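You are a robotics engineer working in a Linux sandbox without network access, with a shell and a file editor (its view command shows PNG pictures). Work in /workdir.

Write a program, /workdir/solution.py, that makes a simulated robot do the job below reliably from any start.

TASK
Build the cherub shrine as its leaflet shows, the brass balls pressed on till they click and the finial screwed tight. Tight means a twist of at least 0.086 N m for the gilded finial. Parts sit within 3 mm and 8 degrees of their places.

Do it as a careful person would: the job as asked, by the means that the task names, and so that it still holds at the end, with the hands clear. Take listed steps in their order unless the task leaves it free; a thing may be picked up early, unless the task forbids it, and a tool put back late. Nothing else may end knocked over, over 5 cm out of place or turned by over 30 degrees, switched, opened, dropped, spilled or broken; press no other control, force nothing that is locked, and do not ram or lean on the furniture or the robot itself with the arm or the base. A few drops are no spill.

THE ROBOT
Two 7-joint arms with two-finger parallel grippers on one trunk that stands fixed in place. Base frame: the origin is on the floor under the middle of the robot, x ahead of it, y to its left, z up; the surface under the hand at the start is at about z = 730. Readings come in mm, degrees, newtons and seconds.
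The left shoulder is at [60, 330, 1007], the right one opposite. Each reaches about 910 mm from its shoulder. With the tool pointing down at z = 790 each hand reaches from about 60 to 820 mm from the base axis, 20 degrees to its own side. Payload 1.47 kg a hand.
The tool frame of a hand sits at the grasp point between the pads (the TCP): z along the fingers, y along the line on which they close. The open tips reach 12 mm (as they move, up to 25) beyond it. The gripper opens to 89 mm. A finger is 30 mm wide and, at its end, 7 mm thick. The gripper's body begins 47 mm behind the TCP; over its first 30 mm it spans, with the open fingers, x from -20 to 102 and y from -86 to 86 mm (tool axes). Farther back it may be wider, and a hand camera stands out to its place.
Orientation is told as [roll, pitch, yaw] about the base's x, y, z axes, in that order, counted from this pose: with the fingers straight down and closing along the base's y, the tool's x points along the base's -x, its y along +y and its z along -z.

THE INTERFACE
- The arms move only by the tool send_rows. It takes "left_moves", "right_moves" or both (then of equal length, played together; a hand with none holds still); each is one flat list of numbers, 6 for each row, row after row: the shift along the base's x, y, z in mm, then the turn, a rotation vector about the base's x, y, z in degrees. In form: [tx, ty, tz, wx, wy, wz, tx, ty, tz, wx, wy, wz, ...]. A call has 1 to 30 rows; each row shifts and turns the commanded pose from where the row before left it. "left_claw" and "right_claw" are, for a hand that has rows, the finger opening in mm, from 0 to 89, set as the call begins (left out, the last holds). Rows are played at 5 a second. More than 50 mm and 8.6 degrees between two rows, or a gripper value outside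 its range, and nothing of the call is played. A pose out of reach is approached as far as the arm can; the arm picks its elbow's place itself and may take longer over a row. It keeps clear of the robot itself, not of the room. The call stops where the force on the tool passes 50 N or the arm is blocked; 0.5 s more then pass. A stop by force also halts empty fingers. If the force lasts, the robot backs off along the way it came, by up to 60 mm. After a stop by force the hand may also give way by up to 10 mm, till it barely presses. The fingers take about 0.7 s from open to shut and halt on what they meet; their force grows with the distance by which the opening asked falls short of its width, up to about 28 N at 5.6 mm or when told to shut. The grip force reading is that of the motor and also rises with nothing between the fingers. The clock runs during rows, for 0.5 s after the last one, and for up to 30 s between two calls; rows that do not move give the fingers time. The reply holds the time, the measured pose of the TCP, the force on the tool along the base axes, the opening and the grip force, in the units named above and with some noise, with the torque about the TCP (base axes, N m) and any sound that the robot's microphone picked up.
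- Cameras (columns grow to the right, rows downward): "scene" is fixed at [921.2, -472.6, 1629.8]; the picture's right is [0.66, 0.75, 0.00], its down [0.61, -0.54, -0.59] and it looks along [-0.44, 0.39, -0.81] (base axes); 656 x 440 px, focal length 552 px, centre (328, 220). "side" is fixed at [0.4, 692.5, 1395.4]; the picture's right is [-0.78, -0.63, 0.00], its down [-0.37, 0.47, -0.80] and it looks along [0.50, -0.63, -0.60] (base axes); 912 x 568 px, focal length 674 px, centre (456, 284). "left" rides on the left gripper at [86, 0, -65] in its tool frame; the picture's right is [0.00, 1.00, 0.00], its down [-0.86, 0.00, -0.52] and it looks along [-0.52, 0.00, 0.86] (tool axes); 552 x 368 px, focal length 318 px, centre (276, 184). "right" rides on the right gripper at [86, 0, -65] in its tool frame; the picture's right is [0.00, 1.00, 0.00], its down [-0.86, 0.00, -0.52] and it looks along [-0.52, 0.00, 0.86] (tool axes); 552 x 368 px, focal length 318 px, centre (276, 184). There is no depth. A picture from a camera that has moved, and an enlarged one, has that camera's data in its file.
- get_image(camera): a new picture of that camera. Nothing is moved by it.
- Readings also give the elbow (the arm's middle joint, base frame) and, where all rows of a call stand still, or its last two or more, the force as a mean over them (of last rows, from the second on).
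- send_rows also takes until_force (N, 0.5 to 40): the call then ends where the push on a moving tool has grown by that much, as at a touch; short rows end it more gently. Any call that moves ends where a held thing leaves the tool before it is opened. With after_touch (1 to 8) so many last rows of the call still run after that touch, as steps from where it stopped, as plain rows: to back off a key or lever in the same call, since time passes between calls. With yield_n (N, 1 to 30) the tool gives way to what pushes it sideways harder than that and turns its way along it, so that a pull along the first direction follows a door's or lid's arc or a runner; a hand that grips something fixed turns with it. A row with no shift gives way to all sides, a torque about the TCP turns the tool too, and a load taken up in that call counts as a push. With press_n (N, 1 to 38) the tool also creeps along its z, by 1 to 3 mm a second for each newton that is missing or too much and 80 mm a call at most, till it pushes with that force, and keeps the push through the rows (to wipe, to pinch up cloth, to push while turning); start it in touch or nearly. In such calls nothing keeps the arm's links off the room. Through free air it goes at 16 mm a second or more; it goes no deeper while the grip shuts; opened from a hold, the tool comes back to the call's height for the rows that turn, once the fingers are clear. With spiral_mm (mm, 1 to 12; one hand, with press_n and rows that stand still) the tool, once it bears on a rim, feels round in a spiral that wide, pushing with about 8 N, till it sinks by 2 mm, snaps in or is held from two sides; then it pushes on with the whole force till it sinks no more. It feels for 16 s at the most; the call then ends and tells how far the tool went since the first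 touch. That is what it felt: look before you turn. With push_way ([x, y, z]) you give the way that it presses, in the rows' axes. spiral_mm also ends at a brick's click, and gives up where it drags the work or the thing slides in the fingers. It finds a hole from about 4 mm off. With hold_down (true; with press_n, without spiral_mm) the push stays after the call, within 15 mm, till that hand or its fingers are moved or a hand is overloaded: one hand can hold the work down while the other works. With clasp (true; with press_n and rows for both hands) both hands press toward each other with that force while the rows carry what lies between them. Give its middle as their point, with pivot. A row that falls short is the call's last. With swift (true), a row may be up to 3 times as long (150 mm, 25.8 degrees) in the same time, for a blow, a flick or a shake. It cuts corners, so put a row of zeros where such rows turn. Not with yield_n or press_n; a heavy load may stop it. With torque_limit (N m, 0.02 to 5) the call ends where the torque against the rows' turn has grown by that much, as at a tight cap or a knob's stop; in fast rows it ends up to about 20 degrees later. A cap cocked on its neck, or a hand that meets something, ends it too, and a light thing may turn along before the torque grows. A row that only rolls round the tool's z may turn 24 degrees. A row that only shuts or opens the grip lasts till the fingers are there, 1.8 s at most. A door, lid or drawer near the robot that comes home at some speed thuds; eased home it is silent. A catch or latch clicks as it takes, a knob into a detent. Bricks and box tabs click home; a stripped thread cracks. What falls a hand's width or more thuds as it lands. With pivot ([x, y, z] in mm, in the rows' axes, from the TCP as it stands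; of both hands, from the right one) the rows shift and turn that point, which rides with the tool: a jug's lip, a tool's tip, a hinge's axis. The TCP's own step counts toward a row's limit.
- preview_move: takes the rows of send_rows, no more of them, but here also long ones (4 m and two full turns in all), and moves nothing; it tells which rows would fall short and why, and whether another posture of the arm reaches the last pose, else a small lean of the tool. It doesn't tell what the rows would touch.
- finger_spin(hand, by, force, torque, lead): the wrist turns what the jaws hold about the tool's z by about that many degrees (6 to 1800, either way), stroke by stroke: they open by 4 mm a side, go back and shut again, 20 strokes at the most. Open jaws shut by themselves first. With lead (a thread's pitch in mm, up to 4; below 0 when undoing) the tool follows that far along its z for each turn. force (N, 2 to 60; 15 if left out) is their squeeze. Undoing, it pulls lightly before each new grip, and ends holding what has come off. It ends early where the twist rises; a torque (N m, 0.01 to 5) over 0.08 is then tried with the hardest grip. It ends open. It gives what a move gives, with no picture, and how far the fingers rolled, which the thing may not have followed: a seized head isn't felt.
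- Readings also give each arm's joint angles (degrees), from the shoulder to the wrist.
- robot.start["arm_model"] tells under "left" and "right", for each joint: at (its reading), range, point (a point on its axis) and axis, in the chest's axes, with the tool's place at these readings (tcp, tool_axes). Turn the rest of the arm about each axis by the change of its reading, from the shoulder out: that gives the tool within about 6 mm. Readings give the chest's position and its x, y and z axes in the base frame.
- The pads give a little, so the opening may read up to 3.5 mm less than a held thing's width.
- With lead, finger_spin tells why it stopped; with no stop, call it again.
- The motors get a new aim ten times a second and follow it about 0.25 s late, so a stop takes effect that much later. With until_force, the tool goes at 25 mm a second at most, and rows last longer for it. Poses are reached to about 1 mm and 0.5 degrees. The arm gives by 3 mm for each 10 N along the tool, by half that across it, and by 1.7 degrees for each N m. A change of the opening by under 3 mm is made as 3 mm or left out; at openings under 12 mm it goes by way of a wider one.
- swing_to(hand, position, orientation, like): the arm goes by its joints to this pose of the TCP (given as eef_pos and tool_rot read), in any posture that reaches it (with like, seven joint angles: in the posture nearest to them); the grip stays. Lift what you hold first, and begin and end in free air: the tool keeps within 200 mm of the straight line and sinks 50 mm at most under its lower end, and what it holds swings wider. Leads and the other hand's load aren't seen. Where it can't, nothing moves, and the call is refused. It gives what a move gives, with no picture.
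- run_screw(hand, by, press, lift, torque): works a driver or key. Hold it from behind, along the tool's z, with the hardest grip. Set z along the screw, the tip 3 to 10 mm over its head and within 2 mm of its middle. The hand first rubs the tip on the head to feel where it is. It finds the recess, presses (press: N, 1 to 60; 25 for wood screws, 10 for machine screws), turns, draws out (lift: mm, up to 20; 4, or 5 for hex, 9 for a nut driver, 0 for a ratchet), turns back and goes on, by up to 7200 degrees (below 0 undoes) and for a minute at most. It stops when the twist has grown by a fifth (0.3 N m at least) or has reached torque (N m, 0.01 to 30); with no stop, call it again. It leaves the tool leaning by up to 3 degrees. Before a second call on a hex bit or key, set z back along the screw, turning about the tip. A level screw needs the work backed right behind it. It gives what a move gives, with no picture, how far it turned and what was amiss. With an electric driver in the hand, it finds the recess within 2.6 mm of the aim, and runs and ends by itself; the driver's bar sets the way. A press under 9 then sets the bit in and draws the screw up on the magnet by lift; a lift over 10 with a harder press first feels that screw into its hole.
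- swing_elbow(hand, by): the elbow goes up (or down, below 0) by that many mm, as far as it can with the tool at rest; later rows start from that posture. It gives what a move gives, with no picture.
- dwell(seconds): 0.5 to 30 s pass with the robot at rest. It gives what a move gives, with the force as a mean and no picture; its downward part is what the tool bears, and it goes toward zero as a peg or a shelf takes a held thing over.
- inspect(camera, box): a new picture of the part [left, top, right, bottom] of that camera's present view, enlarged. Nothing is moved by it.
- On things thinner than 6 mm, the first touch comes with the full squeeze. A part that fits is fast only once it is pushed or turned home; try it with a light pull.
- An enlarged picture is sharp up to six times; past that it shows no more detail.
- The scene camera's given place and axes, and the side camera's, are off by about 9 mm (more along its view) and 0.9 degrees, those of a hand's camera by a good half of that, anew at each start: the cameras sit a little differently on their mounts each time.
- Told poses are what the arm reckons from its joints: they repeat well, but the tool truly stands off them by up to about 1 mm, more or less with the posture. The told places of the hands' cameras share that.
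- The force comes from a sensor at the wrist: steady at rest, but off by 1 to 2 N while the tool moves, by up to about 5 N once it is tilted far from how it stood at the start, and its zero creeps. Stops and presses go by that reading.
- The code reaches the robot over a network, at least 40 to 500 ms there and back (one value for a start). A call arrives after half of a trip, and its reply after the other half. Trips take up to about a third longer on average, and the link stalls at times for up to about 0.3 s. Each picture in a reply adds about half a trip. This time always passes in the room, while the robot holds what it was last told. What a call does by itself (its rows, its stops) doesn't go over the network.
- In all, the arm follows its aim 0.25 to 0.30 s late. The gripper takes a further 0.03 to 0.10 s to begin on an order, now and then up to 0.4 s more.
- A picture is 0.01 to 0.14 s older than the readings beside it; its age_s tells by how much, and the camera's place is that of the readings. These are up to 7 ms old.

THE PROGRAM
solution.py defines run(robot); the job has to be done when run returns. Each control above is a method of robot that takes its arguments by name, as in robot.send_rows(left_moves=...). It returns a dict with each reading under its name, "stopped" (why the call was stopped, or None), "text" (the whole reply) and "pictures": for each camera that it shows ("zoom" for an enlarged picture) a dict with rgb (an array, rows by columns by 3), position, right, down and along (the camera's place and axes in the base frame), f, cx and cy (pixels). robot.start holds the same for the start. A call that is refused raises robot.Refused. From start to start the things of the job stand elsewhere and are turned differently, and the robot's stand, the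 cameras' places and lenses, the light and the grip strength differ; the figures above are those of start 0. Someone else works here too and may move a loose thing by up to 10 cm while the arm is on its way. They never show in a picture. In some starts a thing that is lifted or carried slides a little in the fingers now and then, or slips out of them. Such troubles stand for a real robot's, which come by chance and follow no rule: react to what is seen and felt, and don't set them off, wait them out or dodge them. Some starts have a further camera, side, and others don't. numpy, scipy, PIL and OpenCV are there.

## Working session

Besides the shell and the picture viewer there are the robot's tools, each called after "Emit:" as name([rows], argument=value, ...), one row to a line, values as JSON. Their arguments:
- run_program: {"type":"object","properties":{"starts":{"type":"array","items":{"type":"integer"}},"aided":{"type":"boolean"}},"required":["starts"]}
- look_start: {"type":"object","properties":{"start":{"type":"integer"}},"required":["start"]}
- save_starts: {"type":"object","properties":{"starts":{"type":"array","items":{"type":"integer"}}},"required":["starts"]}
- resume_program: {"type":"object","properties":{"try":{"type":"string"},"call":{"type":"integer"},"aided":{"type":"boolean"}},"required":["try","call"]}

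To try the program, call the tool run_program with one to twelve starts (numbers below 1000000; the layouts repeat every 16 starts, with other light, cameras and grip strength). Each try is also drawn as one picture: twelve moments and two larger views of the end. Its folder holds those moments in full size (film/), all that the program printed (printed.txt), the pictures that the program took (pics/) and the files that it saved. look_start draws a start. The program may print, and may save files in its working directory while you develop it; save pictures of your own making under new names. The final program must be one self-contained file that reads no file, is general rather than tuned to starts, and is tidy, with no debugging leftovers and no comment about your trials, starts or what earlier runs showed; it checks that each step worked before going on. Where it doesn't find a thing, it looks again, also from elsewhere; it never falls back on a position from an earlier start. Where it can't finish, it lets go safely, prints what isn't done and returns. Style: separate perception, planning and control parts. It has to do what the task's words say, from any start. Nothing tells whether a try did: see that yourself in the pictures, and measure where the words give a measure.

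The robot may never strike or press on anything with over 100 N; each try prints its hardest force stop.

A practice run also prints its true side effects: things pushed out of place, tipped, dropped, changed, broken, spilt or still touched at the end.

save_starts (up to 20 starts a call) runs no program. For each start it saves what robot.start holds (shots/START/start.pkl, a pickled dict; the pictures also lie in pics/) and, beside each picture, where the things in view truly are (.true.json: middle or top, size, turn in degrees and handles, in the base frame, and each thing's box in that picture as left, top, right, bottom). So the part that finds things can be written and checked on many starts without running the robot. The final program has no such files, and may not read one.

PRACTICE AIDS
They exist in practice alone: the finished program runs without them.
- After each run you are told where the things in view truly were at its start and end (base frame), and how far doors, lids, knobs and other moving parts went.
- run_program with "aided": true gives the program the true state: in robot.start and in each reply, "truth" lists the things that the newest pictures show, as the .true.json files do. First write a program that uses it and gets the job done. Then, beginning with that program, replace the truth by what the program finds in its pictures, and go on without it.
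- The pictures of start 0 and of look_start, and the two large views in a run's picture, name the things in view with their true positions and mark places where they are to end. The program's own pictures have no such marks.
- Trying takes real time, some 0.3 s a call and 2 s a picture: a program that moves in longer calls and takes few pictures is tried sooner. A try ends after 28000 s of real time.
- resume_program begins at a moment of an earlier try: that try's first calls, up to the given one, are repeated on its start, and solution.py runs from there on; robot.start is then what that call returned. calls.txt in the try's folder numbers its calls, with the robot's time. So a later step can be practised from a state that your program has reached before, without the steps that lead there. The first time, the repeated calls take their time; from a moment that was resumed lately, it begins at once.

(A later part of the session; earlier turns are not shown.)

```bash
cd /workdir; cat src/80_job.py
```

```text
# ---------------------------------------------------------------------------
# Control: taking and seating the parts, and the job as a whole
# ---------------------------------------------------------------------------

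HOVER = 3.0
ENTERED = {step.kind: 0.35 * step.kind.engagement for step in STEPS} | {BALL: 4.5, WING: 9, FINIAL: 8.5}
LEAST_LEAD = {BALL: -0.08, CUP: -0.08, DECK: -0.08, CANDLE: 0.05}  # In support, over the same part reversed.
PRESSES = (27, 38, 38, 38)
TIGHTENING = 0.11
THREAD_TURNS = 6  # Of 1 mm each.
MOST_SETBACKS = 10


class Builder(Workplace):
    """Carries out the leaflet's steps.

    `setbacks` counts those of the present step, and `unchecked` is its part while that has been
    let go in its seat but hasn't been seen to sit there.
    """

    def __init__(self, robot):
        super().__init__(robot)
        self.setbacks, self.unchecked, self.faults = 0, None, []

    def planner(self, part, holder=None, seat=None):
        planner = Planner(self.scene, list(self.hands), part.kind, seat)
        if holder:
            planner.holding(holder.arm, part, replace(holder.grasp, tool=inverse(holder.held.pose)))
        return planner

    def pick(self, hand, move):
        thing, scene, name = move.thing, self.scene, move.thing.kind.name
        hand.set_gap(min(hand.gap, move.grasp.opening))
        self.go(hand, hand.beside(move.pick, back=STANDOFF))
        hand.set_gap(move.grasp.opening)
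        view, hiders = hand.close_up(thing.corners), scene.hiders([thing])
        seen, result = recognise([thing], [view], hiders, 2)
        if seen.support < 0.3 and result.extent > thing.shape.radius:
            raise Setback(f"the {name} isn't where it was", thing)
        if thing.kind in LEAST_LEAD and thing not in self.studied:
            rival, _ = recognise([seen.reversed()], [view], hiders, 2)
            if seen.support < max(rival.support + LEAST_LEAD[thing.kind], 0.5 * (thing.kind is BALL)):
                raise Setback(f"the {name} needed a closer look", None if self.study(thing) else thing)
        tool = min(equivalents(seen) @ move.grasp.tool, key=lambda tool: length(turn_between(tool, move.pick)))
        hand.take(seen, move.grasp, tool, lost=thing)
        scene.loose.remove(thing)
        dangling = move.grasp.rough or move.grasp.cost >= MAKESHIFT
        self.lift(hand, scene.sunk(seen), further=dangling * seen.shape.radius)

    def lift(self, hand, sunk=0, further=0):
        tool = hand.tool
        hand.slide(shift(z=sunk + 3) @ tool, hand.beside(tool, up=sunk + LIFT + further), pace=7)

    def check_hold(self, hand):
        """Measures how the part sits between the fingers."""
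        view = hand.close_up(hand.part.corners).from_tool(hand.mount, fingers(hand.gap))
        result = fit_slid(hand.held, view, hand.gap, anyhow=self.setbacks % 2)
        if result.support > 0.25:
            hand.held = hand.held.at(result.pose)

    def check_face(self, hand):
        """Has the other hand measure the hold on a flat part, or on a large one that has given trouble."""
        if edge_on(hand.held) or self.setbacks and hand.held.kind in LARGE:
            with suppress(NoWay):
                view = self.show(hand)
                result = fit_face(hand.held, view, hand.gap)
                held = hand.held.at(result.pose) if result.support > 0.25 else hand.held
                hand.held = rightly_facing([held, held.at(held.pose @ shift(y=3.4) @ turn(z=180))], [view], ())[0]
                if hand.held is not held:
                    raise Setback(f"the {held.kind.name} faces the other way")

    def set_down(self, hand, move):
        self.check_face(hand)
        self.go(hand, hand.beside(move.place, up=STAND_DEPTH + LIFT))
        self.check_hold(hand)
        above = shift(z=6) @ tool_for(hand.held, move.goal.at(move.place @ inverse(move.grasp.tool)), move.place)
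        if self.scene.room(above, load_balls(hand.gap)) < 0:
            above = shift(z=6) @ move.place
        hand.slide(above, until_force=8)
        hand.must_be_at(above)
        hand.lower(9, 2.5)
        self.scene.loose.append(move.goal)
        hand.let_go()
        hand.back_off()

    def hand_over(self, giver, move):
        """Holds the part up for the other hand to take."""
        taker = self.other(giver)
        self.check_face(giver)
        self.go(giver, move.place)
        self.check_hold(giver)
        if not giver.part.is_like(move.goal):
            raise Setback(f"the {giver.held.kind.name} has turned in the fingers")
        taker.set_gap(move.taken.opening + 10)
        self.travel(taker, giver.part.pose @ move.taken.tool @ shift(z=-HANDOVER_STANDOFF))
        taker.settle()
        part = giver.part
        views = [hand.close_up(part.corners) for hand in (giver, taker)]
        for view in views:
            view.hiders = fingers(giver.gap, giver.tool) + fingers(taker.gap, taker.tool)
        part = part.at(fit(part, views, [2, 2, 2, 5, 5, 5], 4).pose)
        taker.take(part, move.taken, part.pose @ move.taken.tool)
        giver.let_go()
        giver.slide(giver.beside(giver.tool, back=HANDOVER_STANDOFF))

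    def vantage(self, hand, above, step):
        """A pose that shows the shrine well, and the foot of a dark part against the bright board."""
        scene, rated = self.scene, []
        hosts = [scene.shrine[number] for number in {0, step.host} if not STEPS[number].kind.round]
        for tool in vantages(hand.arm, above, load_balls(hand.gap, hand.held), self.obstacles(hand)):
            view = hand.view_at(tool, hand.lens)
            merit = 1
            if step.kind in (CASE, PANEL, MEDALLION):
                foot = np.unique(transform(tool, hand.held.foot), axis=0)
                foot = foot[length(foot - view.eye).argsort()[:2]]
                foot = np.linspace(*foot, 5)
                backdrop = np.linspace(foot, view.on_level(view.project(foot), LEVELS[1]), 15).reshape(-1, 3)
                merit = 0.5 + distance_to([scene.leaflet, *scene.shrine], backdrop).min() / 20
            merit = min(merit, *[firmness(host, view, scene.hiders([host]), above[:3, 3]) / 15 for host in hosts])
            if merit >= 1:
                return tool
            rated.append((merit, tool))
        return max(rated, key=lambda pair: pair[0])[1]

    def aim(self, hand, step, near):
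        """Measures the part and its seat, and brings the one close above the other."""
        scene, kind = self.scene, step.kind
        self.check_face(hand)
        self.go(hand, self.vantage(hand, hand.beside(near, up=kind.engagement + LIFT), step))
        views = [hand.view()]
        if not scene.follow_host(0, views, (1, 4)):
            raise Setback("the shrine isn't where it was", scene.shrine[0])
        self.check_hold(hand)
        if step.host:
            views.append(hand.close_up(scene.seat(step).foot + kind.engagement * UP, 40))
            scene.follow_host(step.host, views, (1, 3))
        home = tool_for(hand.held, scene.target(step), near)
        if scene.room(shift(z=kind.engagement + HOVER) @ home, load_balls(hand.gap)) < 0:
            raise Setback(f"the {kind.name} has slid too far in the fingers")
        if length(hand.way_to(hand.beside(home, up=kind.engagement + LIFT))[:3]) > 20:
            self.travel(hand, hand.beside(home, up=kind.engagement + LIFT))
        hand.slide(shift(z=kind.engagement + 9) @ home, pace=8)
        hand.settle()
        close = hand.close_up(np.r_[hand.part.foot, scene.seat(step).foot + kind.engagement * UP], 30)
        close.doubt = 0
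        hand.held = hand.held.at(fit_held(hand.held, close.from_tool(hand.mount, fingers(hand.gap)), hand.gap, 0.3).pose)
        scene.follow_host(step.host, [*views, close], (0.6,))

    def dip_corner(self, hand, home, side):
        """Dips a front corner of the case into its recess, draws it against both walls and rights the case there."""
        seat = home @ hand.held.pose
        outward, tilt, corner = (seat[:3, :3] @ vector for vector in ((side, -0.5, 0), (4, 2.5 * side, 0), (48 * side, -25, 0)))
        corner += seat[:3, 3]

        def pose(out, height, lean):
            return shift(*out * outward + height * UP) @ turned(home, lean * tilt, corner)

        hand.slide(pose(-3, CASE.engagement + HOVER, 1), pace=5)
        hand.lower(HOVER + 6, 2)
        height = (hand.tool - pose(0, 0, 1))[2, 3] + 0.5
        hand.slide(pose(3, height, 1), *[pose(3, height, lean) for lean in (0.7, 0.35, 0)], pose(2, height, 0),
                   pace=1.5, until_force=9)

    def peck(self, hand, home, rub):
        """Lowers the part till it touches, lets a chamfer guide it, and gives its height over its seat."""
        kind = hand.held.kind

        def height():
            return -hand.way_to(home)[2]

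        hand.lower(height() + 1.5, 7 if kind.round else 3)
        landing = height()
        if landing > ENTERED[kind] if kind.round else 2.5 < landing < kind.engagement - 3.5:
            hand.push_down(5, rows=5, give=1)
            if ENTERED[kind] < height() < landing - 1.5:
                hand.lower(height() + 1.5, 7)
        if rub and height() > ENTERED[kind]:
            hand.feel_round()
        return height()

    def insert(self, hand, step, near):
        """Lowers the part into its seat, trying further and further aside whenever it lands on the rim.

        A part that sits firmly in the fingers is at last rubbed round on the rim.
        """
        kind, target = step.kind, self.scene.target(step)
        home = tool_for(hand.held, target, near)
        axes = target.pose[:2, :2] * (1, 1.8 if kind in (CASE, PANEL) else 1)  # These fit closely only in depth.
        eye, foot = (hand.tool @ hand.mount)[:3, 3], hand.part.foot
        sight = foot[length(foot - eye).argmin()] - eye
        flat = edge_on(hand.held)
        correction, asides = np.zeros(2), 3 if flat or kind in LARGE else 7
        numbers = (0, 0, *(np.arange(asides) + asides * self.setbacks) % 21 + 1, 0)
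        for count, number in enumerate(numbers, 1):
            aside = 0.45 * np.sqrt(number) * np.exp(2.4j * number)
            offset = correction + axes @ (aside.real, aside.imag)
            hand.align(shift(*offset, kind.engagement + HOVER) @ home)
            height = self.peck(hand, home, rub=count == len(numbers) and kind in (DECK, CASE, MEDALLION))
            if height < ENTERED[kind]:
                return
            if not flat:  # One camera can't tell distances well, so a miss in height is one along its line of sight.
                correction = np.clip(height - kind.engagement, -4 if kind.round else -1, 4) * sight[:2] / sight[2]
            hand.slide(shift(z=max(kind.engagement - height, 0) + HOVER + 1) @ hand.tool, pace=3)
        raise Setback(f"the {kind.name} doesn't go into its seat")

    def press_on(self, hand, ball):
        """Presses a ball down with the shut fingertips, harder each time, and tells whether it has clicked."""
        tool = hand.tool
        touching = shift(*ball.middle - transform(tool, (tip_reach(0) + 10) * UP)) @ tool
        hand.slide(tool @ shift(z=-20), shift(z=3) @ touching, pace=8)
        hand.set_gap(0)
        for force in PRESSES:
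            hand.push_down(force)
            if length(hand.way_to(touching)[:2]) > 7:  # The fingertips are sliding off.
                break
            hand.push_down(1)
            sounds = " ".join(hand.link.heard)
            if sounds.rfind("snap") > sounds.rfind("pop"):
                return True
        return False

    def screw_on(self, hand, shoulder):
        """Spins the finial down onto its shoulder and tells whether it has come tight.

        The fingers creep upward as they work, so they are set straight round it time and again.
        If it binds early, it is started anew.
        """
        turns = 0
        for _ in range(12):
            tool = turned(hand.tool, turn_onto(hand.tool[:3, 2], -UP))
            tool[:3, 3] = shoulder + (tip_reach(hand.grasp.width) + max(THREAD_TURNS - turns, 0)) * UP
            hand.set_gap(max(hand.gap, hand.grasp.opening))
            hand.slide(tool, pace=3, until_force=6)
            reply = hand.link.call("finger_spin", hand=hand.side, by=800, torque=TIGHTENING, lead=1)
            turns += reply["fingers rolled"] / 360
            if "torque asked for" in (reply["stopped"] or ""):
                if turns > THREAD_TURNS / 2:
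                    return True
                hand.link.call("finger_spin", hand=hand.side, by=-360 * turns - 90, lead=-1)
                turns = 0
        return False

    def seat(self, hand, step, near):
        """Puts the part in the hand into its seat and makes it fast if it is meant to be."""
        scene, kind = self.scene, step.kind
        self.aim(hand, step, near)
        free_force = hand.reading("force")
        hand.link.heard.clear()
        self.insert(hand, step, near)
        hand.ease(free_force)
        part = hand.part
        self.unchecked, seat = part, scene.seat(step, part)
        hand.let_go()
        tight = kind is FINIAL and self.screw_on(hand, np.r_[part.middle[:2], seat.pose[2, 3]])
        clicked = kind is BALL and self.press_on(hand, part)
        hand.back_off()
        if tight or clicked:
            self.accept(seat)
        elif kind not in (BALL, FINIAL) and (seen := scene.glance_at(seat, hand.close_up(seat.corners))):
            self.accept(seen)

    def check_seat(self, step):
        """Looks from all round at the part that has been let go in its seat."""
        scene, kind, seat = self.scene, step.kind, self.scene.seat(step)
        views = self.look_round(seat.middle, 190 + 1.5 * seat.shape.radius)
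        for host in sorted({0, step.host}):
            scene.follow_host(host, views, (1, 4))
        seat, self.unchecked = scene.seat(step, self.unchecked), None
        part = scene.examine(seat, views)
        if part.support < 0.3:
            raise Setback(f"the {kind.name} isn't in its seat", seat)
        if length(part.middle - seat.middle) > (1.8 if kind is BALL else 3.5) or part.angle_to(seat.pose) > 7:
            scene.loose.append(part)
            raise Setback(f"the {kind.name} hasn't gone home")
        if kind is FINIAL:
            self.faults.append("tightening the finial")
        self.accept(part)

    def accept(self, part):
        self.scene.shrine.append(part)
        self.setbacks, self.unchecked = 0, None

    def lay_down(self, hand):
        """Lowers the part in the hand onto a free place, anyhow, and gives it as it was let go."""
        tool = self.planner(hand.part, hand).laying(hand.arm, hand.tool, hand.held)
        if tool is None:
            raise Setback(f"there is no room to put the {hand.held.kind.name} down")
        self.go(hand, hand.beside(tool, up=STAND_DEPTH + LIFT))
        hand.slide(shift(z=15) @ tool, pace=8, until_force=4)
        hand.lower(25, 2.5)
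        part = hand.part
        hand.let_go()
        hand.back_off()
        return part

    def put_aside(self, hand):
        """Gets rid of the part in the hand, if possible so that it stays as it is set down, and gives it."""
        part = hand.part
        move = self.planner(part, hand).move_aside(part, {STANDING, *part.kind.rests} - {ON_ITS_TIP, UPENDED})
        if np.isinf(move.cost):
            return self.lay_down(hand)
        self.set_down(hand, move)
        return move.goal

    def make_way(self, part, holder):
        """Moves a part that has no way to its seat into the open, and gives it to be looked at anew."""
        if any(arm.shunned for arm in self.hands):
            for arm in self.hands:
                arm.shunned.clear()
        elif holder:
            return self.put_aside(holder)
        elif part in self.studied and np.isfinite((move := self.planner(part).rough_pick(part)).cost):
            self.pick(self.hands[move.arm], move)
            return self.lay_down(self.hands[move.arm])
        return None if holder else part

    def secure(self, part):
        """Stands a part up on a free place, and tells whether there was a way to."""
        move = self.planner(part).move_aside(part, [STANDING])
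        if np.isfinite(move.cost):
            self.pick(self.hands[move.arm], move)
            self.set_down(self.hands[move.arm], move)
        return np.isfinite(move.cost)

    def advance(self, step, parts, holder=None):
        """Brings one of the parts into the step's seat, or one move nearer to it."""
        scene = self.scene
        if step.kind is WING and len(parts) == 2 and not self.surplus()[WING]:
            parts = [one_of_pair(scene, list(self.hands), parts)]
        planner = self.planner(parts[0], holder, scene.target(step))
        move = planner.first_move(parts)
        if np.isinf(move.cost):
            part = parts[self.setbacks % len(parts)]
            raise Setback(f"there was no way to bring the {step.kind.name} to its seat", self.make_way(part, holder))
        hand = self.hands[move.arm]
        if not holder:
            self.pick(hand, move)
        if move.goal is planner.seat:
            self.seat(hand, step, move.place)
        elif move.taken:
            self.hand_over(hand, move)
        else:
            self.set_down(hand, move)

    def do(self, step):
        """Does what is next for a step."""
        if self.unchecked:
            return self.check_seat(step)
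        for hand in self.hands.values():
            if hand.held:
                return self.advance(step, [hand.part], hand) if hand.held.kind is step.kind else self.put_aside(hand)
        for kind in self.missing(LARGE):
            return self.hunt(kind)
        loose = self.scene.loose
        unclear = [part for part in loose if part.kind is BALL and not part.upright and part not in self.studied]
        if any(self.secure(part) for part in self.scene.at_the_brink() if part not in unclear):
            return None
        if unclear:
            return self.study(unclear[0]) or self.find_again(unclear[0])
        parts = [part for part in loose if part.kind is step.kind]
        return self.advance(step, parts) if parts else self.hunt(step.kind)

    def get_clear(self, lost=None):
        """Takes a hand that is in among the things back into free air."""
        for hand in self.hands.values():
            other = self.other(hand)
            further = [thing for thing in (lost, other.held and other.part) if thing]
            if self.scene.room(hand.tool, load_balls(hand.gap, hand.held), further) < 12:
                if hand.held:
                    self.lift(hand)
                else:
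                    hand.set_gap(hand.gap + 8)
                    hand.back_off()

    def recover(self, setback):
        """Gets ready to go on after a setback. A part that keeps giving trouble is put down and looked at anew."""
        self.get_clear(setback.lost)
        if setback.lost:
            self.find_again(setback.lost)
        elif isinstance(setback, Bump):
            self.survey(ROUND_THE_BOARD, SURVEY_DISTANCES[0])
        for hand in self.hands.values():
            if hand.held and STANDING in hand.held.kind.rests and self.setbacks % 3 == 0:
                self.find_again(self.put_aside(hand))

    def build(self):
        setback = None
        while (done := len(self.scene.shrine)) < len(STEPS):
            try:
                if setback:
                    self.recover(setback)
                setback = None
                self.do(STEPS[done])
            except Setback as trouble:
                print(f"Step {done}: {trouble}.")
                setback, self.setbacks = trouble, self.setbacks + 1
                if self.setbacks > MOST_SETBACKS or self.vain_hunts == len(SURVEY_DISTANCES):
                    return

    def finish(self):
        """Empties the hands and takes them away."""
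        for _ in range(4):
            try:
                self.get_clear()
                for hand in sorted(self.hands.values(), key=lambda hand: not hand.held):
                    if hand.held:
                        self.put_aside(hand)
                    self.park(hand)
                return
            except Setback as trouble:
                print(f"While finishing: {trouble}.")


def run(robot):
    builder = Builder(robot)
    try:
        builder.get_ready()
        builder.build()
        builder.finish()
    except Setback as trouble:
        print(f"Stopped: {trouble}.")
    done = len(builder.scene.shrine) if builder.scene else 0
    undone = builder.faults + [f"seating the {step.kind.name}" for step in STEPS[max(done, 1):]]
    print(f"Not done: {', '.join(undone)}." if undone else "The shrine is built.")
```

```bash
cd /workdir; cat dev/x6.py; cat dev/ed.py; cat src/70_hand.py
```

```text
def _resume(robot):
    b, hand, step, near = _load('/workdir/runs/RUN/ck/CKN_insert.pkl'); scene = b.scene
    rng = np.random.default_rng(2); _H['quiet'] = 0
    for i in range(14):
        target = scene.target(step)
        err = np.array([rng.uniform(-2, 2), rng.uniform(-1, 1), rng.uniform(-.7, .7)]) * (i > 1)
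        home = target.pose @ shift(*err[:2]) @ turn(z=err[2]) @ inverse(hand.held.pose)
        b.dip_corner(hand, home, SIDES[i % 2])
        h = b.peck(hand, home, False)
        _log('MAP', i, err.round(1), 'h %.1f' % h, _vec(inverse(target.pose) @ hand.part.pose).round(1))
        hand.slide(shift(z=17 - h) @ hand.tool, pace=4)
        hand.settle(); close = hand.close_up(np.r_[hand.part.foot, target.foot + 8 * UP], 30); close.doubt = 0
        v = close.from_tool(hand.mount, fingers(hand.gap))
        hand.held = hand.held.at(fit_slid(hand.held, v, hand.gap, 0).pose); hand.held = hand.held.at(fit_held(hand.held, v, hand.gap, 0.3).pose)
        full = hand.view(); scene.follow_host(0, [full], (1, 3)); scene.follow_host(5, [full, close], (1, 3)); scene.follow_host(5, [full, close], (.6,))
        _log('MAP   held', _vec(hand.held.pose).round(1), 'deck', _vec(scene.shrine[5].pose).round(1))
def sub(p,*pairs):
    p='/workdir/'+p; s=open(p).read()
    for a,b in zip(pairs[::2],pairs[1::2]):
        assert s.count(a)==1,(p,s.count(a),a)
        s=s.replace(a,b)
    open(p,'w').write(s)
def between(p,a,b,new):
    p='/workdir/'+p; s=open(p).read(); assert s.count(a)==1,(p,s.count(a),a); i=s.index(a); j=s.index(b,i+1) if b else len(s)
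    open(p,'w').write(s[:i]+new+s[j:])
# ---------------------------------------------------------------------------
# Control: one hand's moves, grip and camera
# ---------------------------------------------------------------------------

COMPLIANCE = np.array([0.15, 0.15, 0.28])


class Setback(Exception):
    """Something didn't go as planned. `lost` is a thing that has to be found again."""

    def __init__(self, message, lost=None):
        super().__init__(message)
        self.lost = lost


class Refusal(Setback):
    """The robot would not do what it was told."""


class NoWay(Setback):
    """An arm can't get to where it is wanted."""


class Bump(Setback):
    """An arm has met something that wasn't known to be there."""


class Link:
    """The robot's controls, its newest readings and the sounds that it has heard."""

    def __init__(self, robot):
        self.robot, self.readings, self.heard = robot, dict(robot.start), []

    def call(self, control, **arguments):
        try:
            reply = getattr(self.robot, control)(**arguments)
        except self.robot.Refused as refusal:
            raise Refusal(f"{control} was refused: {refusal}") from refusal
        self.readings.update(reply)
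        if reply.get("heard"):
            self.heard.append(str(reply["heard"]))
        return reply


class Hand:
    """A gripper with its camera. `held` is the part in it, in the tool's frame, and `grasp` how it is held."""

    def __init__(self, link, side):
        self.link, self.side, self.arm = link, side, Arm(side, link.readings)
        self.lens = link.readings["pictures"][side]
        self.mount, self.cast, self.held, self.grasp = CAMERA, (0, 0), None, None

    def reading(self, name):
        return np.array(self.link.readings[f"{self.side}_{name}"], float)

    @property
    def tool(self):
        roll, pitch, yaw = self.reading("tool_rot")
        return shift(*self.reading("eef_pos")) @ turn(z=yaw) @ turn(y=pitch) @ turn(x=roll) @ DOWN

    @property
    def gap(self):
        return float(self.reading("finger_gap"))

    @property
    def resting(self):
        return length(self.way_to(self.arm.rest)) < 10

    @property
    def part(self):
        """The part in the hand, where it is now."""
        return self.held.at(self.tool @ self.held.pose)

    def _move(self, control, **arguments):
        reply = self.link.call(control, **arguments)
        if self.held and ("left the tool" in (reply["stopped"] or "") or self.gap < 0.4 * self.grasp.width):
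            part, self.held = self.part, None
            self.settle()
            if self.gap > 1.5:  # The closing fingers have caught it by another part of it.
                self.lower(60, 2)
                self.let_go()
            raise Setback(f"the {part.kind.name} slipped out of the fingers", part)
        return reply

    def play(self, rows, claw=None, **options):
        options[f"{self.side}_moves"] = np.ravel(rows).round(3).tolist()
        if claw is not None:
            options[f"{self.side}_claw"] = float(claw)
        return self._move("send_rows", **options)

    def set_gap(self, opening):
        if abs(opening - self.gap) > 2:
            self.play(np.zeros((2, 6)), min(opening, WIDEST))

    def way_to(self, goal):
        return np.r_[(goal - self.tool)[:3, 3], turn_between(self.tool, goal)]

    def slide(self, *goals, pace=15.0, **options):
        """Goes straight from pose to pose, by about `pace` mm a row."""
        poses = [self.tool, *goals]
        ways = [np.r_[(end - start)[:3, 3], turn_between(start, end)] for start, end in zip(poses, poses[1:])]
        counts = np.array([max(length(way[:3]) / pace, length(way[3:]) / 5) for way in ways])
        counts = (counts * min(1, (30 - len(ways)) / (counts.sum() + 1e-9))).astype(int) + 1
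        return self.play(np.repeat(ways / counts[:, None], counts, 0), **options)

    def must_be_at(self, tool, lost=None):
        if length(self.way_to(tool)[:3]) > 3:
            self.arm.shun(tool)
            raise Setback(f"the {self.side} hand was held up", lost)

    def align(self, tool):
        """Edges toward a pose till the held part's foot is within its play of it."""
        foot = self.held.foot
        self.slide(tool, pace=6)
        for _ in range(7):
            if length((transform(tool, foot) - transform(self.tool, foot))[:, :2]).max() < self.held.kind.play:
                break
            self.play([0.6 * self.way_to(tool)])
        self.must_be_at(tool)

    def lower(self, depth, force):
        """Goes straight down, slowly where it begins and ends, and stops at a touch."""
        count = int(min(depth, 12 + (depth - 12) / 3)) + 1
        from_end = np.minimum(np.arange(count), np.arange(count)[::-1])
        sizes = np.clip(from_end - 4, 1, 4)
        return self.play(np.outer(sizes / sizes.sum(), (0, 0, -depth, 0, 0, 0)), until_force=force)

    def push_down(self, force, rows=8, give=1.5):
        """Presses down, giving way to the sides so that the push stays straight."""
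        self.play(np.zeros((rows, 6)), press_n=force, push_way=[0, 0, -1], yield_n=give)

    def feel_round(self):
        """Goes round in a small spiral, pressing lightly, till the held part sinks."""
        self.play(np.zeros((3, 6)), press_n=8, push_way=[0, 0, -1], spiral_mm=3)

    def ease(self, free_force):
        """Gives way till the hand bears no more than it did in free air."""
        for _ in range(2):
            push = self.reading("force") - free_force
            if length(push) > 4:
                self.play([[*push * COMPLIANCE, 0, 0, 0]])

    def take(self, part, grasp, tool, lost=None):
        """Slides the open fingers over a part and shuts them on it."""
        self.slide(self.beside(tool, back=50))
        self.slide(self.beside(tool, back=30), tool @ shift(z=-10), tool, pace=4, until_force=6)
        self.must_be_at(tool, lost)
        if grasp.shallow:
            self.slide(tool @ shift(z=5), pace=0.7, until_force=2)
        self.set_gap(0)
        if grasp.rough and self.gap > 2:
            grasp = replace(grasp, width=self.gap)
        if not max(grasp.width - 4, 1) < self.gap < grasp.width + (1.3 if part.kind is BALL else 2.5):
            raise Setback(f"the fingers missed the {part.kind.name}", lost)
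        pose = shift(*(inverse(self.tool) @ tool)[:3, 3] * (1, 0, 1)) @ inverse(grasp.tool)
        if part.kind is COG:
            pose = pose @ turn(z=yaw_of(inverse(tool @ pose) @ part.pose))
        self.held, self.grasp = part.at(pose), grasp

    def let_go(self):
        self.held = None
        self.set_gap(self.grasp.opening)

    def beside(self, tool, back=0.0, up=0.0):
        """A pose behind or above another, as far as the arm reaches."""
        pose = shift(z=up) @ tool @ shift(z=-back)
        return self.arm.within_reach(pose[None])[0]

    def back_off(self):
        tool = self.tool
        self.slide(tool @ shift(z=-10), self.beside(tool, back=30), self.beside(tool, back=STANDOFF))

    def _swing(self, tool, posture):
        angles = Rotation.from_matrix((tool @ DOWN)[:3, :3]).as_euler("xyz", degrees=True)
        self._move("swing_to", hand=self.side, position=tool[:3, 3].tolist(), orientation=angles.tolist(),
                   like=posture.tolist())
        if length(self.way_to(tool)) > 8:
            self.arm.shun(tool)
            raise Bump(f"the {self.side} arm was held up on its way")

    def swing(self, goal):
        """Goes to a pose by the joints; if that is refused, feels its way along the same path by rows."""
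        start, end = self.reading("joint angles"), self.arm.postures(goal[None])[0][0]
        with suppress(Refusal):
            self._swing(goal, end)
            return
        postures = np.linspace(start, end, int(abs(end - start).max() / 12) + 2)[1:]
        for posture, tool in zip(postures, [*self.arm.tools(postures)[:-1], goal]):
            self.slide(tool, pace=5, until_force=8)
            if length(self.way_to(tool)) > 8:
                self.arm.shun(goal)
                raise NoWay(f"the {self.side} arm finds no way")
            with suppress(Refusal):
                self._swing(tool, posture)  # Brings the elbow back to where it was planned.

    def settle(self):
        self._move("dwell", seconds=0.5)

    def picture(self, box=None):
        if box is None:
            return self.link.call("get_image", camera=self.side)["pictures"][self.side]
        return self.link.call("inspect", camera=self.side, box=[float(edge) for edge in box])["pictures"]["zoom"]

    def view(self, box=None):
        picture, tool = self.picture(box), self.tool
        axes = np.column_stack([picture[axis] for axis in ("right", "down", "along")])
        tool[:3, :3] = Rotation.from_matrix(axes @ CAMERA[:3, :3].T).as_matrix()
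        return self.view_at(tool, picture)

    def view_at(self, tool, picture):
        hiders = fingers(self.gap, tool) + ([self.held.at(tool @ self.held.pose)] if self.held else [])
        return View(picture, tool @ self.mount, hiders, cast=self.cast)

    def close_up(self, points, margin=25):
        return self.view(self.box_around(points, margin))

    def box_around(self, points, margin):
        """The part of the camera's view, shaped like the whole, that shows points with a margin in pixels."""
        pixels = View(self.lens, self.tool @ self.mount).project(points)
        whole = np.array(self.lens["rgb"].shape[1::-1])
        low, high = np.clip([pixels.min(0) - margin, pixels.max(0) + margin], 0, whole)
        size = whole * np.clip(((high - low) / whole).max(), 1 / 5, 1)
        corner = np.clip((low + high - size) / 2, 0, whole - size)
        return np.r_[corner, corner + size]
```

```bash
cd /workdir; cat src/00_head.py src/20_kit.py; cat dev/harness.py
```

```text
"""Builds the cherub shrine in the order of its leaflet."""

import copy
import itertools
from collections import Counter
from contextlib import suppress
from dataclasses import dataclass, replace
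from functools import cached_property, lru_cache

import cv2
import numpy as np
from scipy import ndimage
from scipy.sparse import csgraph
from scipy.spatial.transform import Rotation

# ---------------------------------------------------------------------------
# What is known beforehand: the robot, the bench, the kit and its leaflet
# ---------------------------------------------------------------------------

DOWN = np.diag([-1.0, 1.0, -1.0, 1.0])
CAMERA = shift(86, 0, -65) @ turn(y=-31.1) @ turn(z=90)
WIDEST = 89.0
SIDES = (-1, 1)


def box(width, depth, bottom, top, x=0.0, y=0.0, **options):
    return Prism(rectangle(width, depth, x, y), bottom, top, **options)


def rod(radius, bottom, top, x=0.0, y=0.0):
    profile = [(0, bottom), (radius, bottom), (radius, top - 1.2), (radius - 1, top), (0, top)]
    return Lathe(profile, shift(x, y), sides=24)


def tip_reach(gap):
    """How far the fingertips reach beyond the TCP."""
    return np.sqrt(55 ** 2 - ((gap - 18) / 2) ** 2) - 30


def pad_middle(gap):
    return (tip_reach(gap) - 5) * UP


def _finger():
    def layer(half_width, root, tip, corner, inner, outer):
        angles = np.linspace(0, np.pi / 2, 4)
        bend = corner * np.c_[np.cos(angles) - 1, np.sin(angles) - 1] + (half_width, tip)
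        return plate(np.r_[[(-half_width, root), (half_width, root)], bend, bend[::-1] * (-1, 1)], inner, outer)

    exact = Shape(layer(14.7, -38.7, -1.33, 2.7, 0.2, 2), layer(16.05, -40.1, 0, 4, 2, 7.15),
                  layer(7.7, -48, -7.6, 6, 7.15, 14.27), box(24, 14, -60, -40.5, y=10, drawn=False))
    return exact, Shape(box(33, 8, -41, 0.3, y=3.4), box(17, 8, -41, -7, y=10.5), box(32, 18, -60, -38, y=9))


FINGER, FINGER_HULL = _finger()


def fingers(gap, tool=np.eye(4), shape=FINGER_HULL):
    return [Body(shape, tool @ turn(z=angle) @ shift(0, gap / 2, tip_reach(gap))) for angle in (0, 180)]


def jaws(gap):
    """Both fingers in full detail, in the tool's frame."""
    return Body(joined(fingers(gap, shape=FINGER)), np.eye(4))


@lru_cache
def hand_balls(gap):
    """Balls (x, y, z, radius) that cover the hand, the bulky ones with room to spare."""
    finger = [(x, 3.4, z, 3.6) for x in (-12.4, -6.2, 0, 6.2, 12.4) for z in (-3.6, -10)]
    finger += [(x, 3.4, z, 3.8) for x in (-12.4, 12.4) for z in (-17, -24, -31)]
    finger += [(0, 7.4, z, 7.4) for z in (-14, -23, -32)]
    finger += [(-8, 10, -44, 10), (8, 10, -44, 10), (0, 23, -57, 11), (0, 37, -68, 12), (0, 29, -84, 13)]
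    finger = np.array(finger) + (0, gap / 2, tip_reach(max(gap - 10, 18)), 0)
    body = [(x, y, -62, 18) for x in (-11, 11) for y in (-36, -18, 0, 18, 36)]
    body += [(0, y, z, radius) for y in (-22, 22) for z, radius in ((-88, 36), (-116, 39), (-146, 42))]
    body += [(0, 0, -178, 56), (-43, 0, -92, 22), (-43, 0, -112, 22),
             (95, 0, -82, 24), (72, 0, -98, 13), (54, 0, -110, 13)]
    return np.r_[finger, finger * (1, -1, 1, 1), body]


TRUNK = Body(Shape(rod(85, 700, 1600, -30), box(290, 900, 600, 745, 10)), np.eye(4))


@dataclass
class Grip:
    """A place to hold a part. Unturned, the fingers point down and close along the part's y.

    `depths` are how far the fingertips may go past the centre, the best first. From a depth
    of 0 they feel their way on till they touch what the part lies on.
    """

    centre: tuple
    width: float
    depths: tuple
    asides: tuple = ()
    turned: tuple = (0, 0, 0)
    cost: float = 0.0


@dataclass(eq=False)
class Kind:
    """A kind of part. Its origin is the middle of its underside and its front faces -y.

    `rests` are the turns in which it can lie still, `engagement` is how far it slides
    onto or into its seat, and `play` is how closely it has to be brought over that.
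    """

    name: str
    colour: str
    shape: Shape
    grips: tuple = ()
    engagement: float = 0.0
    rests: tuple = ((0, 0, 0),)
    round: bool = False
    reversible: bool = False
    play: float = 0.5


MAKESHIFT = 250.0  # The cost of a grip that only serves to pick a fallen part up.
CROSSWISE = (0, 0, 90)
STANDING, LYING, ON_ITS_BACK, ON_ITS_TIP, UPENDED = ((angle, 0, 0) for angle in (0, 90, -90, 119, 180))

# The bench is told from the middle of its board's top, with x away from the robot.
TABLE_HEIGHT, BOARD_THICKNESS, STAND_DEPTH = 730.0, 12.0, 14.0
BOARD = Kind("board", "board", Shape(box(330, 740, -BOARD_THICKNESS, 0)))
STANDS = Shape(box(24, 110, 0, 8, 130, -300), box(21.6, 49.6, 0, 9, 50, -290),
               *[box(19.6, 31.4, 0, STAND_DEPTH, x, -145) for x in (50, 120)],
               *[box(28, 28, 0, 12.5, -30, y) for y in (-262, -318)])
TABLE = Shape(box(820, 1190, -300, -BOARD_THICKNESS, 197, -100))
WALL = Shape(box(2400, 600, -300, 1200, 200, -995))
HEADROOM = Shape(box(1200, 1800, -300, 150, 300, -100))
LEAFLET = Kind("leaflet", "print", Shape(
    Prism(rectangle(424, 3, 0, 1.5), 1.7, 304, pose=turn(x=-30)),
    Prism([(3, 0), (152, 0), (152, 258)], -210, 210, pose=turn(z=90) @ turn(x=90), drawn=False)))

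RODS = [(70 * side, y) for y in (50, -10) for side in SIDES]
PINS = [(66 * side, -48) for side in SIDES]

PLINTH = Kind("plinth", "dark", Shape(
    box(190, 140, 0, 0.01), box(190, 140, 0, 10.6, drawn=False),
    box(188.1, 138.1, 11.6, 11.7, holes=[rectangle(184.25, 134.25)]),
    box(181.5, 131.5, 10, 19.6, drawn=False), box(181.5, 131.5, 19.6, 19.7, holes=[rectangle(37.8, 9.5, 0, -51.7)]),
    *[rod(2.3, 20, 70, *place) for place in RODS], *[rod(2.3, 20, 26.8, *place) for place in PINS]))

_HALF_LEG = [(2.8, 0), (10.05, 0), (10.45, 1), (10.45, 4), (8.45, 6), (9.85, 10.5)]
LEG = Kind("leg", "brass", Shape(Lathe(_HALF_LEG + [(10.45, 15)] + [(r, 30 - z) for r, z in _HALF_LEG[::-1]])),
           [Grip((0, 0, 18), 21, (13, 6), (6, 10.5))], 50, (STANDING, LYING), round=True, reversible=True, play=0.7)

_LUG = [(-14, 12), (14, 12), (14, 22), (7, 27.5), (0, 29.5), (-7, 27.5), (-14, 22)]
DECK = Kind("deck", "dark", Shape(
    box(164, 84, 0, 12, holes=[rectangle(98.5, 52, 0, 8), rectangle(95.4, 11.5, 0, -26)]
        + [oval(6.15, 6.15, x, y - 20) for x, y in RODS]),
    box(110, 76, 0, 4, drawn=False),
    *[Prism(_LUG, 72, 80, pose=turn(z=90 * side) @ turn(x=90)) for side in SIDES]),
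    [Grip((0, 0, 7), 84, (5.5,), (20, 40))]
    + [Grip((76 * side, 0, 21), 8, (7,), turned=CROSSWISE, cost=12) for side in SIDES], 20, play=0.9)

CASE = Kind("timer case", "gilded", Shape(
    Taper(arch(93.8, 0, 123.7), arch(81.3, 0, 117.7), -25, 25),
    *[box(27.2, 13.8, 82, 98, 56.4 * side, 4, holes=[rectangle(15.2, 7.2, 59 * side, 4)]) for side in SIDES],
    Lathe([(0, 119), (9.8, 119), (9.8, 125), (0, 125)]), rod(2.8, 125, 148)),
    [Grip((0, 0, 108), 50, (14,)), Grip((0, 0, 138), 6, (10, 5), turned=CROSSWISE, cost=6),
     Grip((0, 0, 142), 6, (6,), (10.5,), turned=CROSSWISE, cost=25)]
    + [Grip((66 * side, 4, 90), 16, (7,), turned=(90 * face, 0, 0), cost=10) for side in SIDES for face in SIDES],
    8, (STANDING, LYING, ON_ITS_BACK))

BALL = Kind("ball", "brass", Shape(Lathe(
    [(0, 10), (2.5, 10), (2.5, 1.2), (3.5, 0), (8, 0), (8, 0.8), (9.1, 5), (9.55, 8.7), (9.3, 12.8),
     (7.1, 16.8), (3.7, 18.8), (0, 19.8)])),
    [Grip((0, 0, 9), 19, (7.5, 5.5), (6, 10.5))], 8, (STANDING, LYING, UPENDED), round=True, play=0.7)

PANEL = Kind("cherub panel", "dark", Shape(
    plate(arch(93.4, 8, 131.5), 0.2, 3.2), box(94, 10, 0, 8), plate(oval(84, 72, 0, 48), -11, 0.2, drawn=False)),
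    [Grip((0, 1.7, 127), 3, (4,), (5,)), Grip((0, 1.7, 119), 85, (6, 0), turned=CROSSWISE, cost=MAKESHIFT + 30)]
    + [Grip((x * side, 1.7, z), 3, (6,), cost=MAKESHIFT) for side in SIDES for x, z in ((22, 116), (38, 92))]
    + [Grip((x, 0, 4), 10, (4,), cost=MAKESHIFT) for x in (-40, 0, 40)]
    + [Grip((48 * side, -2, 4), 8, (0,), turned=(90, 0, 0), cost=MAKESHIFT) for side in SIDES],
    8, (ON_ITS_BACK, LYING))
RELIEF = [(x, 1.7, z) for z in range(24, 88, 4) for x in range(-30, 31, 6)]

_WING = [(-6.9, 13.7), (6.9, 13.7), (16.3, 17.4), (21.8, 15.8), (24.8, 21.5), (32.5, 22.3), (33.6, 29.7),
         (42.8, 33.2), (42.7, 40), (52, 47.5), (48.7, 53), (57.8, 67.2), (38, 65), (18.5, 59.5),
         (4.2, 49.2), (-4.9, 32.3)]
_TAB = [(-6.35, 0), (6.35, 0), (7, 0.65), (7, 13.7), (-7, 13.7), (-7, 0.65)]
WING = Kind("wing", "white", Shape(plate(_WING, -2.8, 2.8), plate(_TAB, -3, 3)),
            [Grip((12, 0, 37), 5.6, (12, 6)), Grip((21, 0, 38), 38.5, (6, 0), turned=(42, 42, 83), cost=MAKESHIFT),
             Grip((0, 0, -4), 14, (6, 0), turned=CROSSWISE, cost=MAKESHIFT + 10)]
            + [Grip((x, 0, z), 5.8, (5,), cost=MAKESHIFT) for x, z in ((0, 9), (25, 29), (41, 54), (12, 46))],
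            14, (LYING, ON_ITS_BACK), play=0.4)

TOOTH = 22.5
_TEETH = [transform(turn(z=TOOTH * tooth), (*corner, 0))[:2]
          for tooth in range(16) for corner in ((16.1, -2.1), (19, -1), (19, 1), (16.1, 2.1))]
COG = Kind("cog", "red", Shape(
    Prism(_TEETH, 0, 2.9, [oval(22, 22)]), Lathe([(3.27, 0), (8, 0), (8, 11), (7, 12), (3.27, 12)])),
    [Grip((0, 0, 9), 16, (5, 3.5), (6, 10.5)), Grip((0, 0, 2), 37, (1.5,), cost=8),
     Grip((0, 0, 1.5), 37, (5,), (10.5,), cost=MAKESHIFT)], 23, round=True)

FINIAL = Kind("finial", "brass", Shape(Lathe(
    [(0, 12), (3.2, 12), (3.2, 0), (12.2, 0), (12.8, 1.5), (12.8, 12.7), (4, 19.7), (5.5, 24), (1, 33.7), (0, 33.7)])),
    [Grip((0, 0, 8.5), 25.6, (7, 5), (6, 10.5))], 11, (STANDING, LYING, ON_ITS_TIP), round=True)

CUP = Kind("cup", "brass", Shape(Lathe(
    [(0, 8), (2.7, 8), (2.7, 0), (11, 0), (11, 2), (7.5, 4), (7.5, 9), (11, 11), (11, 23), (8.3, 23), (7.4, 22),
     (7.4, 11.2), (0, 11.2)])),
    [Grip((0, 0, 17), 22, (9, 5), (6, 10.5)), Grip((0, 0, 11), 22, (6,), (10.5,), cost=6)],
    7, (STANDING, LYING, UPENDED), round=True)

CANDLE = Kind("candle", "white", Shape(Lathe(
    [(0, 0), (6.2, 0), (7, 1.1), (7, 44.6), (4.7, 47.5), (0.5, 49.5), (0.5, 53.4), (0, 53.4)])),
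    [Grip((0, 0, 32), 14, (13, 4), (6, 10.5))], 12, (STANDING, LYING), round=True)

MEDALLION = Kind("medallion", "dark", Shape(
    plate(oval(55.7, 31.2, 0, 27.7, 40), -2.5, 2.5), box(35.8, 7.8, 0, 13.7),
    plate(oval(53, 29.6, 0, 27.7, 40), -2.7, 2.7, holes=[oval(49.3, 26.6, 0, 27.7, 40)])),
    [Grip((0, 0, 31), 5, (12, 6)), Grip((0, 0, 27.7), 56, (10, 5), (8,), turned=CROSSWISE, cost=3),
     Grip((0, 0, 6), 7.8, (5,), cost=MAKESHIFT), Grip((0, 0, 21.7), 43.3, (0,), turned=(90, 0, 0), cost=MAKESHIFT),
     *[Grip((0, 0, z), width, (0,), turned=CROSSWISE, cost=MAKESHIFT) for z, width in ((-3, 35.8), (17, 56))]],
    9, (STANDING, ON_ITS_BACK))

LARGE = (PLINTH, DECK, CASE, PANEL)
SMALL = (LEG, BALL, CUP, FINIAL, CANDLE, COG, WING, MEDALLION)
FLAT = (PANEL, WING, MEDALLION)
FLOORS = {PLINTH: (20,), DECK: (4, 12)}
IN_STANDS = [(PANEL, shift(130, -300) @ turn(z=-90)), (MEDALLION, shift(50, -290) @ turn(z=-90)),
             *[(WING, shift(x, -145, 0.4) @ turn(z=-90) @ turn(y=3)) for x in (50, 120)]]


@dataclass(eq=False)
class Step:
    """A part, its seat as told from the plinth, and the number of the step whose part guides it.

    Where the fingers can't follow it all the way, it is left to sink the last `drop` by itself.
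    """

    kind: Kind
    seat: np.ndarray
    host: int = 0
    drop: float = 0.0


STEPS = [
    Step(PLINTH, np.eye(4)),
    *[Step(LEG, shift(*place, 20)) for place in RODS],
    Step(DECK, shift(0, 20, 50)),
    *[Step(BALL, shift(*place, 62)) for place in RODS],
    Step(CASE, shift(0, 27.7, 54), 5),
    Step(PANEL, shift(0, -5.7, 54), 5, drop=3),
    Step(WING, shift(59, 31.7, 138), 10),
    Step(WING, shift(-59, 31.7, 138) @ turn(z=180), 10),
    Step(COG, shift(0, 27.7, 179), 10),
    Step(FINIAL, shift(0, 27.7, 191), 10),
    *[Step(CUP, shift(*place, 20)) for place in PINS],
    *[Step(CANDLE, shift(*place, 31.2), host) for place, host in zip(PINS, (16, 17))],
    Step(MEDALLION, shift(0, -51.7, 11)),
]

# ======================= development harness (not part of the final program) =======================
import pickle, time, os, traceback, functools, io
np.set_printoptions(precision=2, suppress=True, linewidth=200)
def _vec(T): return np.r_[T[:3,3], turn_between(np.eye(4), T)]
class _P(pickle.Pickler):
    def persistent_id(self, o):
        if isinstance(o, _Proxy): return 'ROBOT'
        return _IDS.get(id(o))
class _U(pickle.Unpickler):
    def persistent_load(self, k): return _H.get('robot') if k == 'ROBOT' else eval(k, globals())
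def _dump(o, f):
    with open(f, 'wb') as h: _P(h).dump(o)
def _load(f): return _U(open(f, 'rb')).load()
_H = dict(n=0, k=0, t0=time.time())
_IDS = {}
for _n, _o in list(globals().items()):
    if isinstance(_o, (Kind, Shape)) or isinstance(_o, type) and _o.__module__ == Kind.__module__: _IDS[id(_o)] = _n
    if isinstance(_o, Kind): _IDS[id(_o.shape)] = _n + '.shape'
for _n, _o in enumerate(STEPS): _IDS[id(_o)] = f'STEPS[{_n}]'
def _log(*a):
    with open('log.txt', 'a') as f: _print(*a, file=f)
import builtins; _print = builtins.print
def print(*a):
    _log('>>', *a)
    if not str(a[0]).startswith(' '): _print(_H['n'], *a)
def _track(r):
    for t in r.get('truth') or []:
        if 'centre' not in t: continue
        known = _H.setdefault('seen', {}).setdefault(t['name'], []); m = np.array(t['centre'])
        if all(length(m - k) > 8 for k in known):
            known.append(m); _log('  TRUE', t['name'], m, t.get('yaw'), t.get('tilt'), len(known))
    _H['truth'] = r.get('truth')
class _Proxy:
    def __init__(s, r): _track(r.start); s.r = r; s.start = r.start; s.Refused = r.Refused
    def __getattr__(s, name):
        def f(**k):
            side = k.get('hand') or k.get('camera') or ('left' if 'left_moves' in k else 'right' if 'right_moves' in k else _H.get('side', 'left')); _H['side'] = side
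            d = {a.replace(side + '_', ''): (f"{len(v)//6}x{np.reshape(v, (-1, 6)).sum(0).round(1).tolist()}" if a.endswith('moves') else np.round(v, 1).tolist() if not isinstance(v, (str, bool)) else v) for a, v in k.items() if a not in ('like', 'hand', 'camera')}
            _H['n'] += 1
            try: r = getattr(s.r, name)(**k)
            except s.Refused as e: _log(_H['n'], name, d, 'REFUSED', e); raise
            if side + '_eef_pos' in r:
                extra = ' '.join(l for l in r['text'].split('\n') if not l.startswith(('time_s', 'left_', 'right_', 'chest', 'left joints', 'right joints'))).replace('the force on the tool changed by as much as was asked', 'TOUCH').split('; the commanded pose')[0]
                g = lambda n: str(r.get(side + '_' + n)).replace(', ', ' ')
                _log(_H['n'], 't%.0f/%.0f' % (r['time_s'], time.time() - _H['t0']), side[0], name, '' if name in ('dwell', 'swing_to') else str(d).replace("'", '').replace(', ', ' '), '->', g('eef_pos'), g('tool_rot'), 'F' + g('force'), 'g' + g('finger_gap'), 'T' + g('wrist_torque') if r.get('stopped') or 'press_n' in k else '', extra)
                _H['t'] = r['time_s']
            else: _log(_H['n'], side[0], name, d)
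            if name in ('get_image', 'inspect'): _track(r)
            return r
        return f
def _draw(view, body, hiders, size=(400, 300)):
    im = (255 * (view.rgb / 255.) ** .7).astype(np.uint8)
    uv = view.project(body.corners); lo, hi = np.clip([uv.min(0), uv.max(0)], 0, im.shape[1::-1])
    k = min(np.array(size) / (hi - lo + 30)); o = np.array(size) / 2 - k * (lo + hi) / 2
    im = cv2.warpAffine(im, np.c_[k * np.eye(2), o], size, flags=cv2.INTER_CUBIC)
    t = Trace(body, view, hiders, 500); t.search(body.pose, .25)
    for u, q in zip(np.round(view.project(t.origins) * k + o).astype(int), t.support(body.pose)):
        if 0 <= u[0] < size[0] and 0 <= u[1] < size[1]: im[u[1], u[0]] = (0, 90, 255) if q > .4 else (255, 0, 0)
    return im
def _note(tag, body, result, views, hiders, args):
    _H['k'] += 1; os.makedirs('fits', exist_ok=True); name = f"fits/{_H['n']:04d}_{_H['k']:03d}_{tag}_{body.kind.name.split()[-1]}"
    d = np.r_[transform(result.pose, body.shape.middle) - body.middle, turn_between(body.pose, result.pose)]
    _log('  FIT', name[5:], 'sup %.2f ext %.0f' % (result.support, result.extent), 'moved', d.round(2))
    if views: cv2.imwrite(name + '.png', _draw(views[-1], Body(body.shape, result.pose), hiders)[..., ::-1])
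    _dump(args, name + '.pkl')
_fit, _recognise = fit, recognise
import sys as _sys
def fit(body, views, slack, reach, hiders=(), **k):
    r = _fit(body, views, slack, reach, hiders, **k); who = _sys._getframe(1).f_code.co_name
    if 'robot' in _H and who != 'fitted' and not _H.get('quiet') and hasattr(body, 'kind'): _note(who, body, r, views, hiders, (body, views, slack, reach, hiders, k, r))
    return r
def recognise(guesses, views, hiders, reach):
    t, r = _recognise(guesses, views, hiders, reach); who = _sys._getframe(1).f_code.co_name
    if 'robot' in _H and who != 'find': _note(who, guesses[0], r, views, hiders, (guesses, views, hiders, reach))
    return t, r
def _wrap(cls, name, before=None, after=None):
    f = getattr(cls, name)
    @functools.wraps(f)
    def g(*a, **k):
        if 'robot' not in _H: return f(*a, **k)
        if before: before(*a, **k)
        t = time.process_time(); r = f(*a, **k)
        if after: after(r, time.process_time() - t, *a, **k)
        return r
    setattr(cls, name, g)
def _ck(tag):
    def f(*a, **k):
        os.makedirs('ck', exist_ok=True); _dump(a, f"ck/{_H['n']:04d}_{tag}.pkl"); _log('CK', _H['n'], tag, *[x.kind.name for x in a if isinstance(x, Step)])
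    return f
def _desc(t): return f"{t.kind.name} {t.middle.round().astype(int).tolist()} up{t.pose[2,2]:.1f} s{t.support:.2f}"
for _n in ('do', 'seat', 'insert', 'screw_on', 'recover', 'check_seat'): _wrap(Builder, _n, _ck(_n))
_wrap(Scene, 'take_stock', _ck('stock'), lambda r, t, s, v, c, rad: _log('STOCK %.1fs' % t, {k.name: n for k, n in s.surplus().items() if n}, '; '.join(_desc(x) for x in s.shrine[:1] + s.loose if length((x.middle - c)[:2]) < rad)))
_wrap(Builder, 'pick', lambda b, h, m: _log('MOVE', m.arm.side, _desc(m.thing), '->', m.goal.middle.round(), 'cost %.1f' % m.cost, 'w', m.grasp.width, 'lean', angle_between(m.pick[:3, 2], -UP).round(), angle_between(m.place[:3, 2], -UP).round()))
_wrap(Builder, 'peck', None, lambda r, t, b, h, home, *a, **k: _log('>> peck', h.held.kind.name, 'IN' if r < ENTERED[h.held.kind] else 'rim', h.way_to(home).round(2)))
_find_fallen = find_fallen
def find_fallen(kind, views, scene, centre, radius, least):
    _H['quiet'] = 1; t = _find_fallen(kind, views, scene, centre, radius, least); _H['quiet'] = 0
    if 'robot' in _H:
        _ck('fallen')(kind, views, scene, centre, radius, least); _log('>> fallen r%d' % radius, t and _desc(t))
        if t: _note('fallen', t, Fit(t.pose, t.support, 0), views, scene.hiders(), None)
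    return t
_run = run
def run(robot):
    _H['robot'] = robot = _Proxy(robot); t0 = time.time()
    try: (_resume if '_resume' in globals() else _run)(robot)
    except Exception: _print(_H['n'], traceback.format_exc()[-700:]); _log(traceback.format_exc())
    _print('calls', _H['n'], 'robot s', _H.get('t'), 'real %.0f cpu %.0f' % (time.time() - t0, time.process_time()))
```

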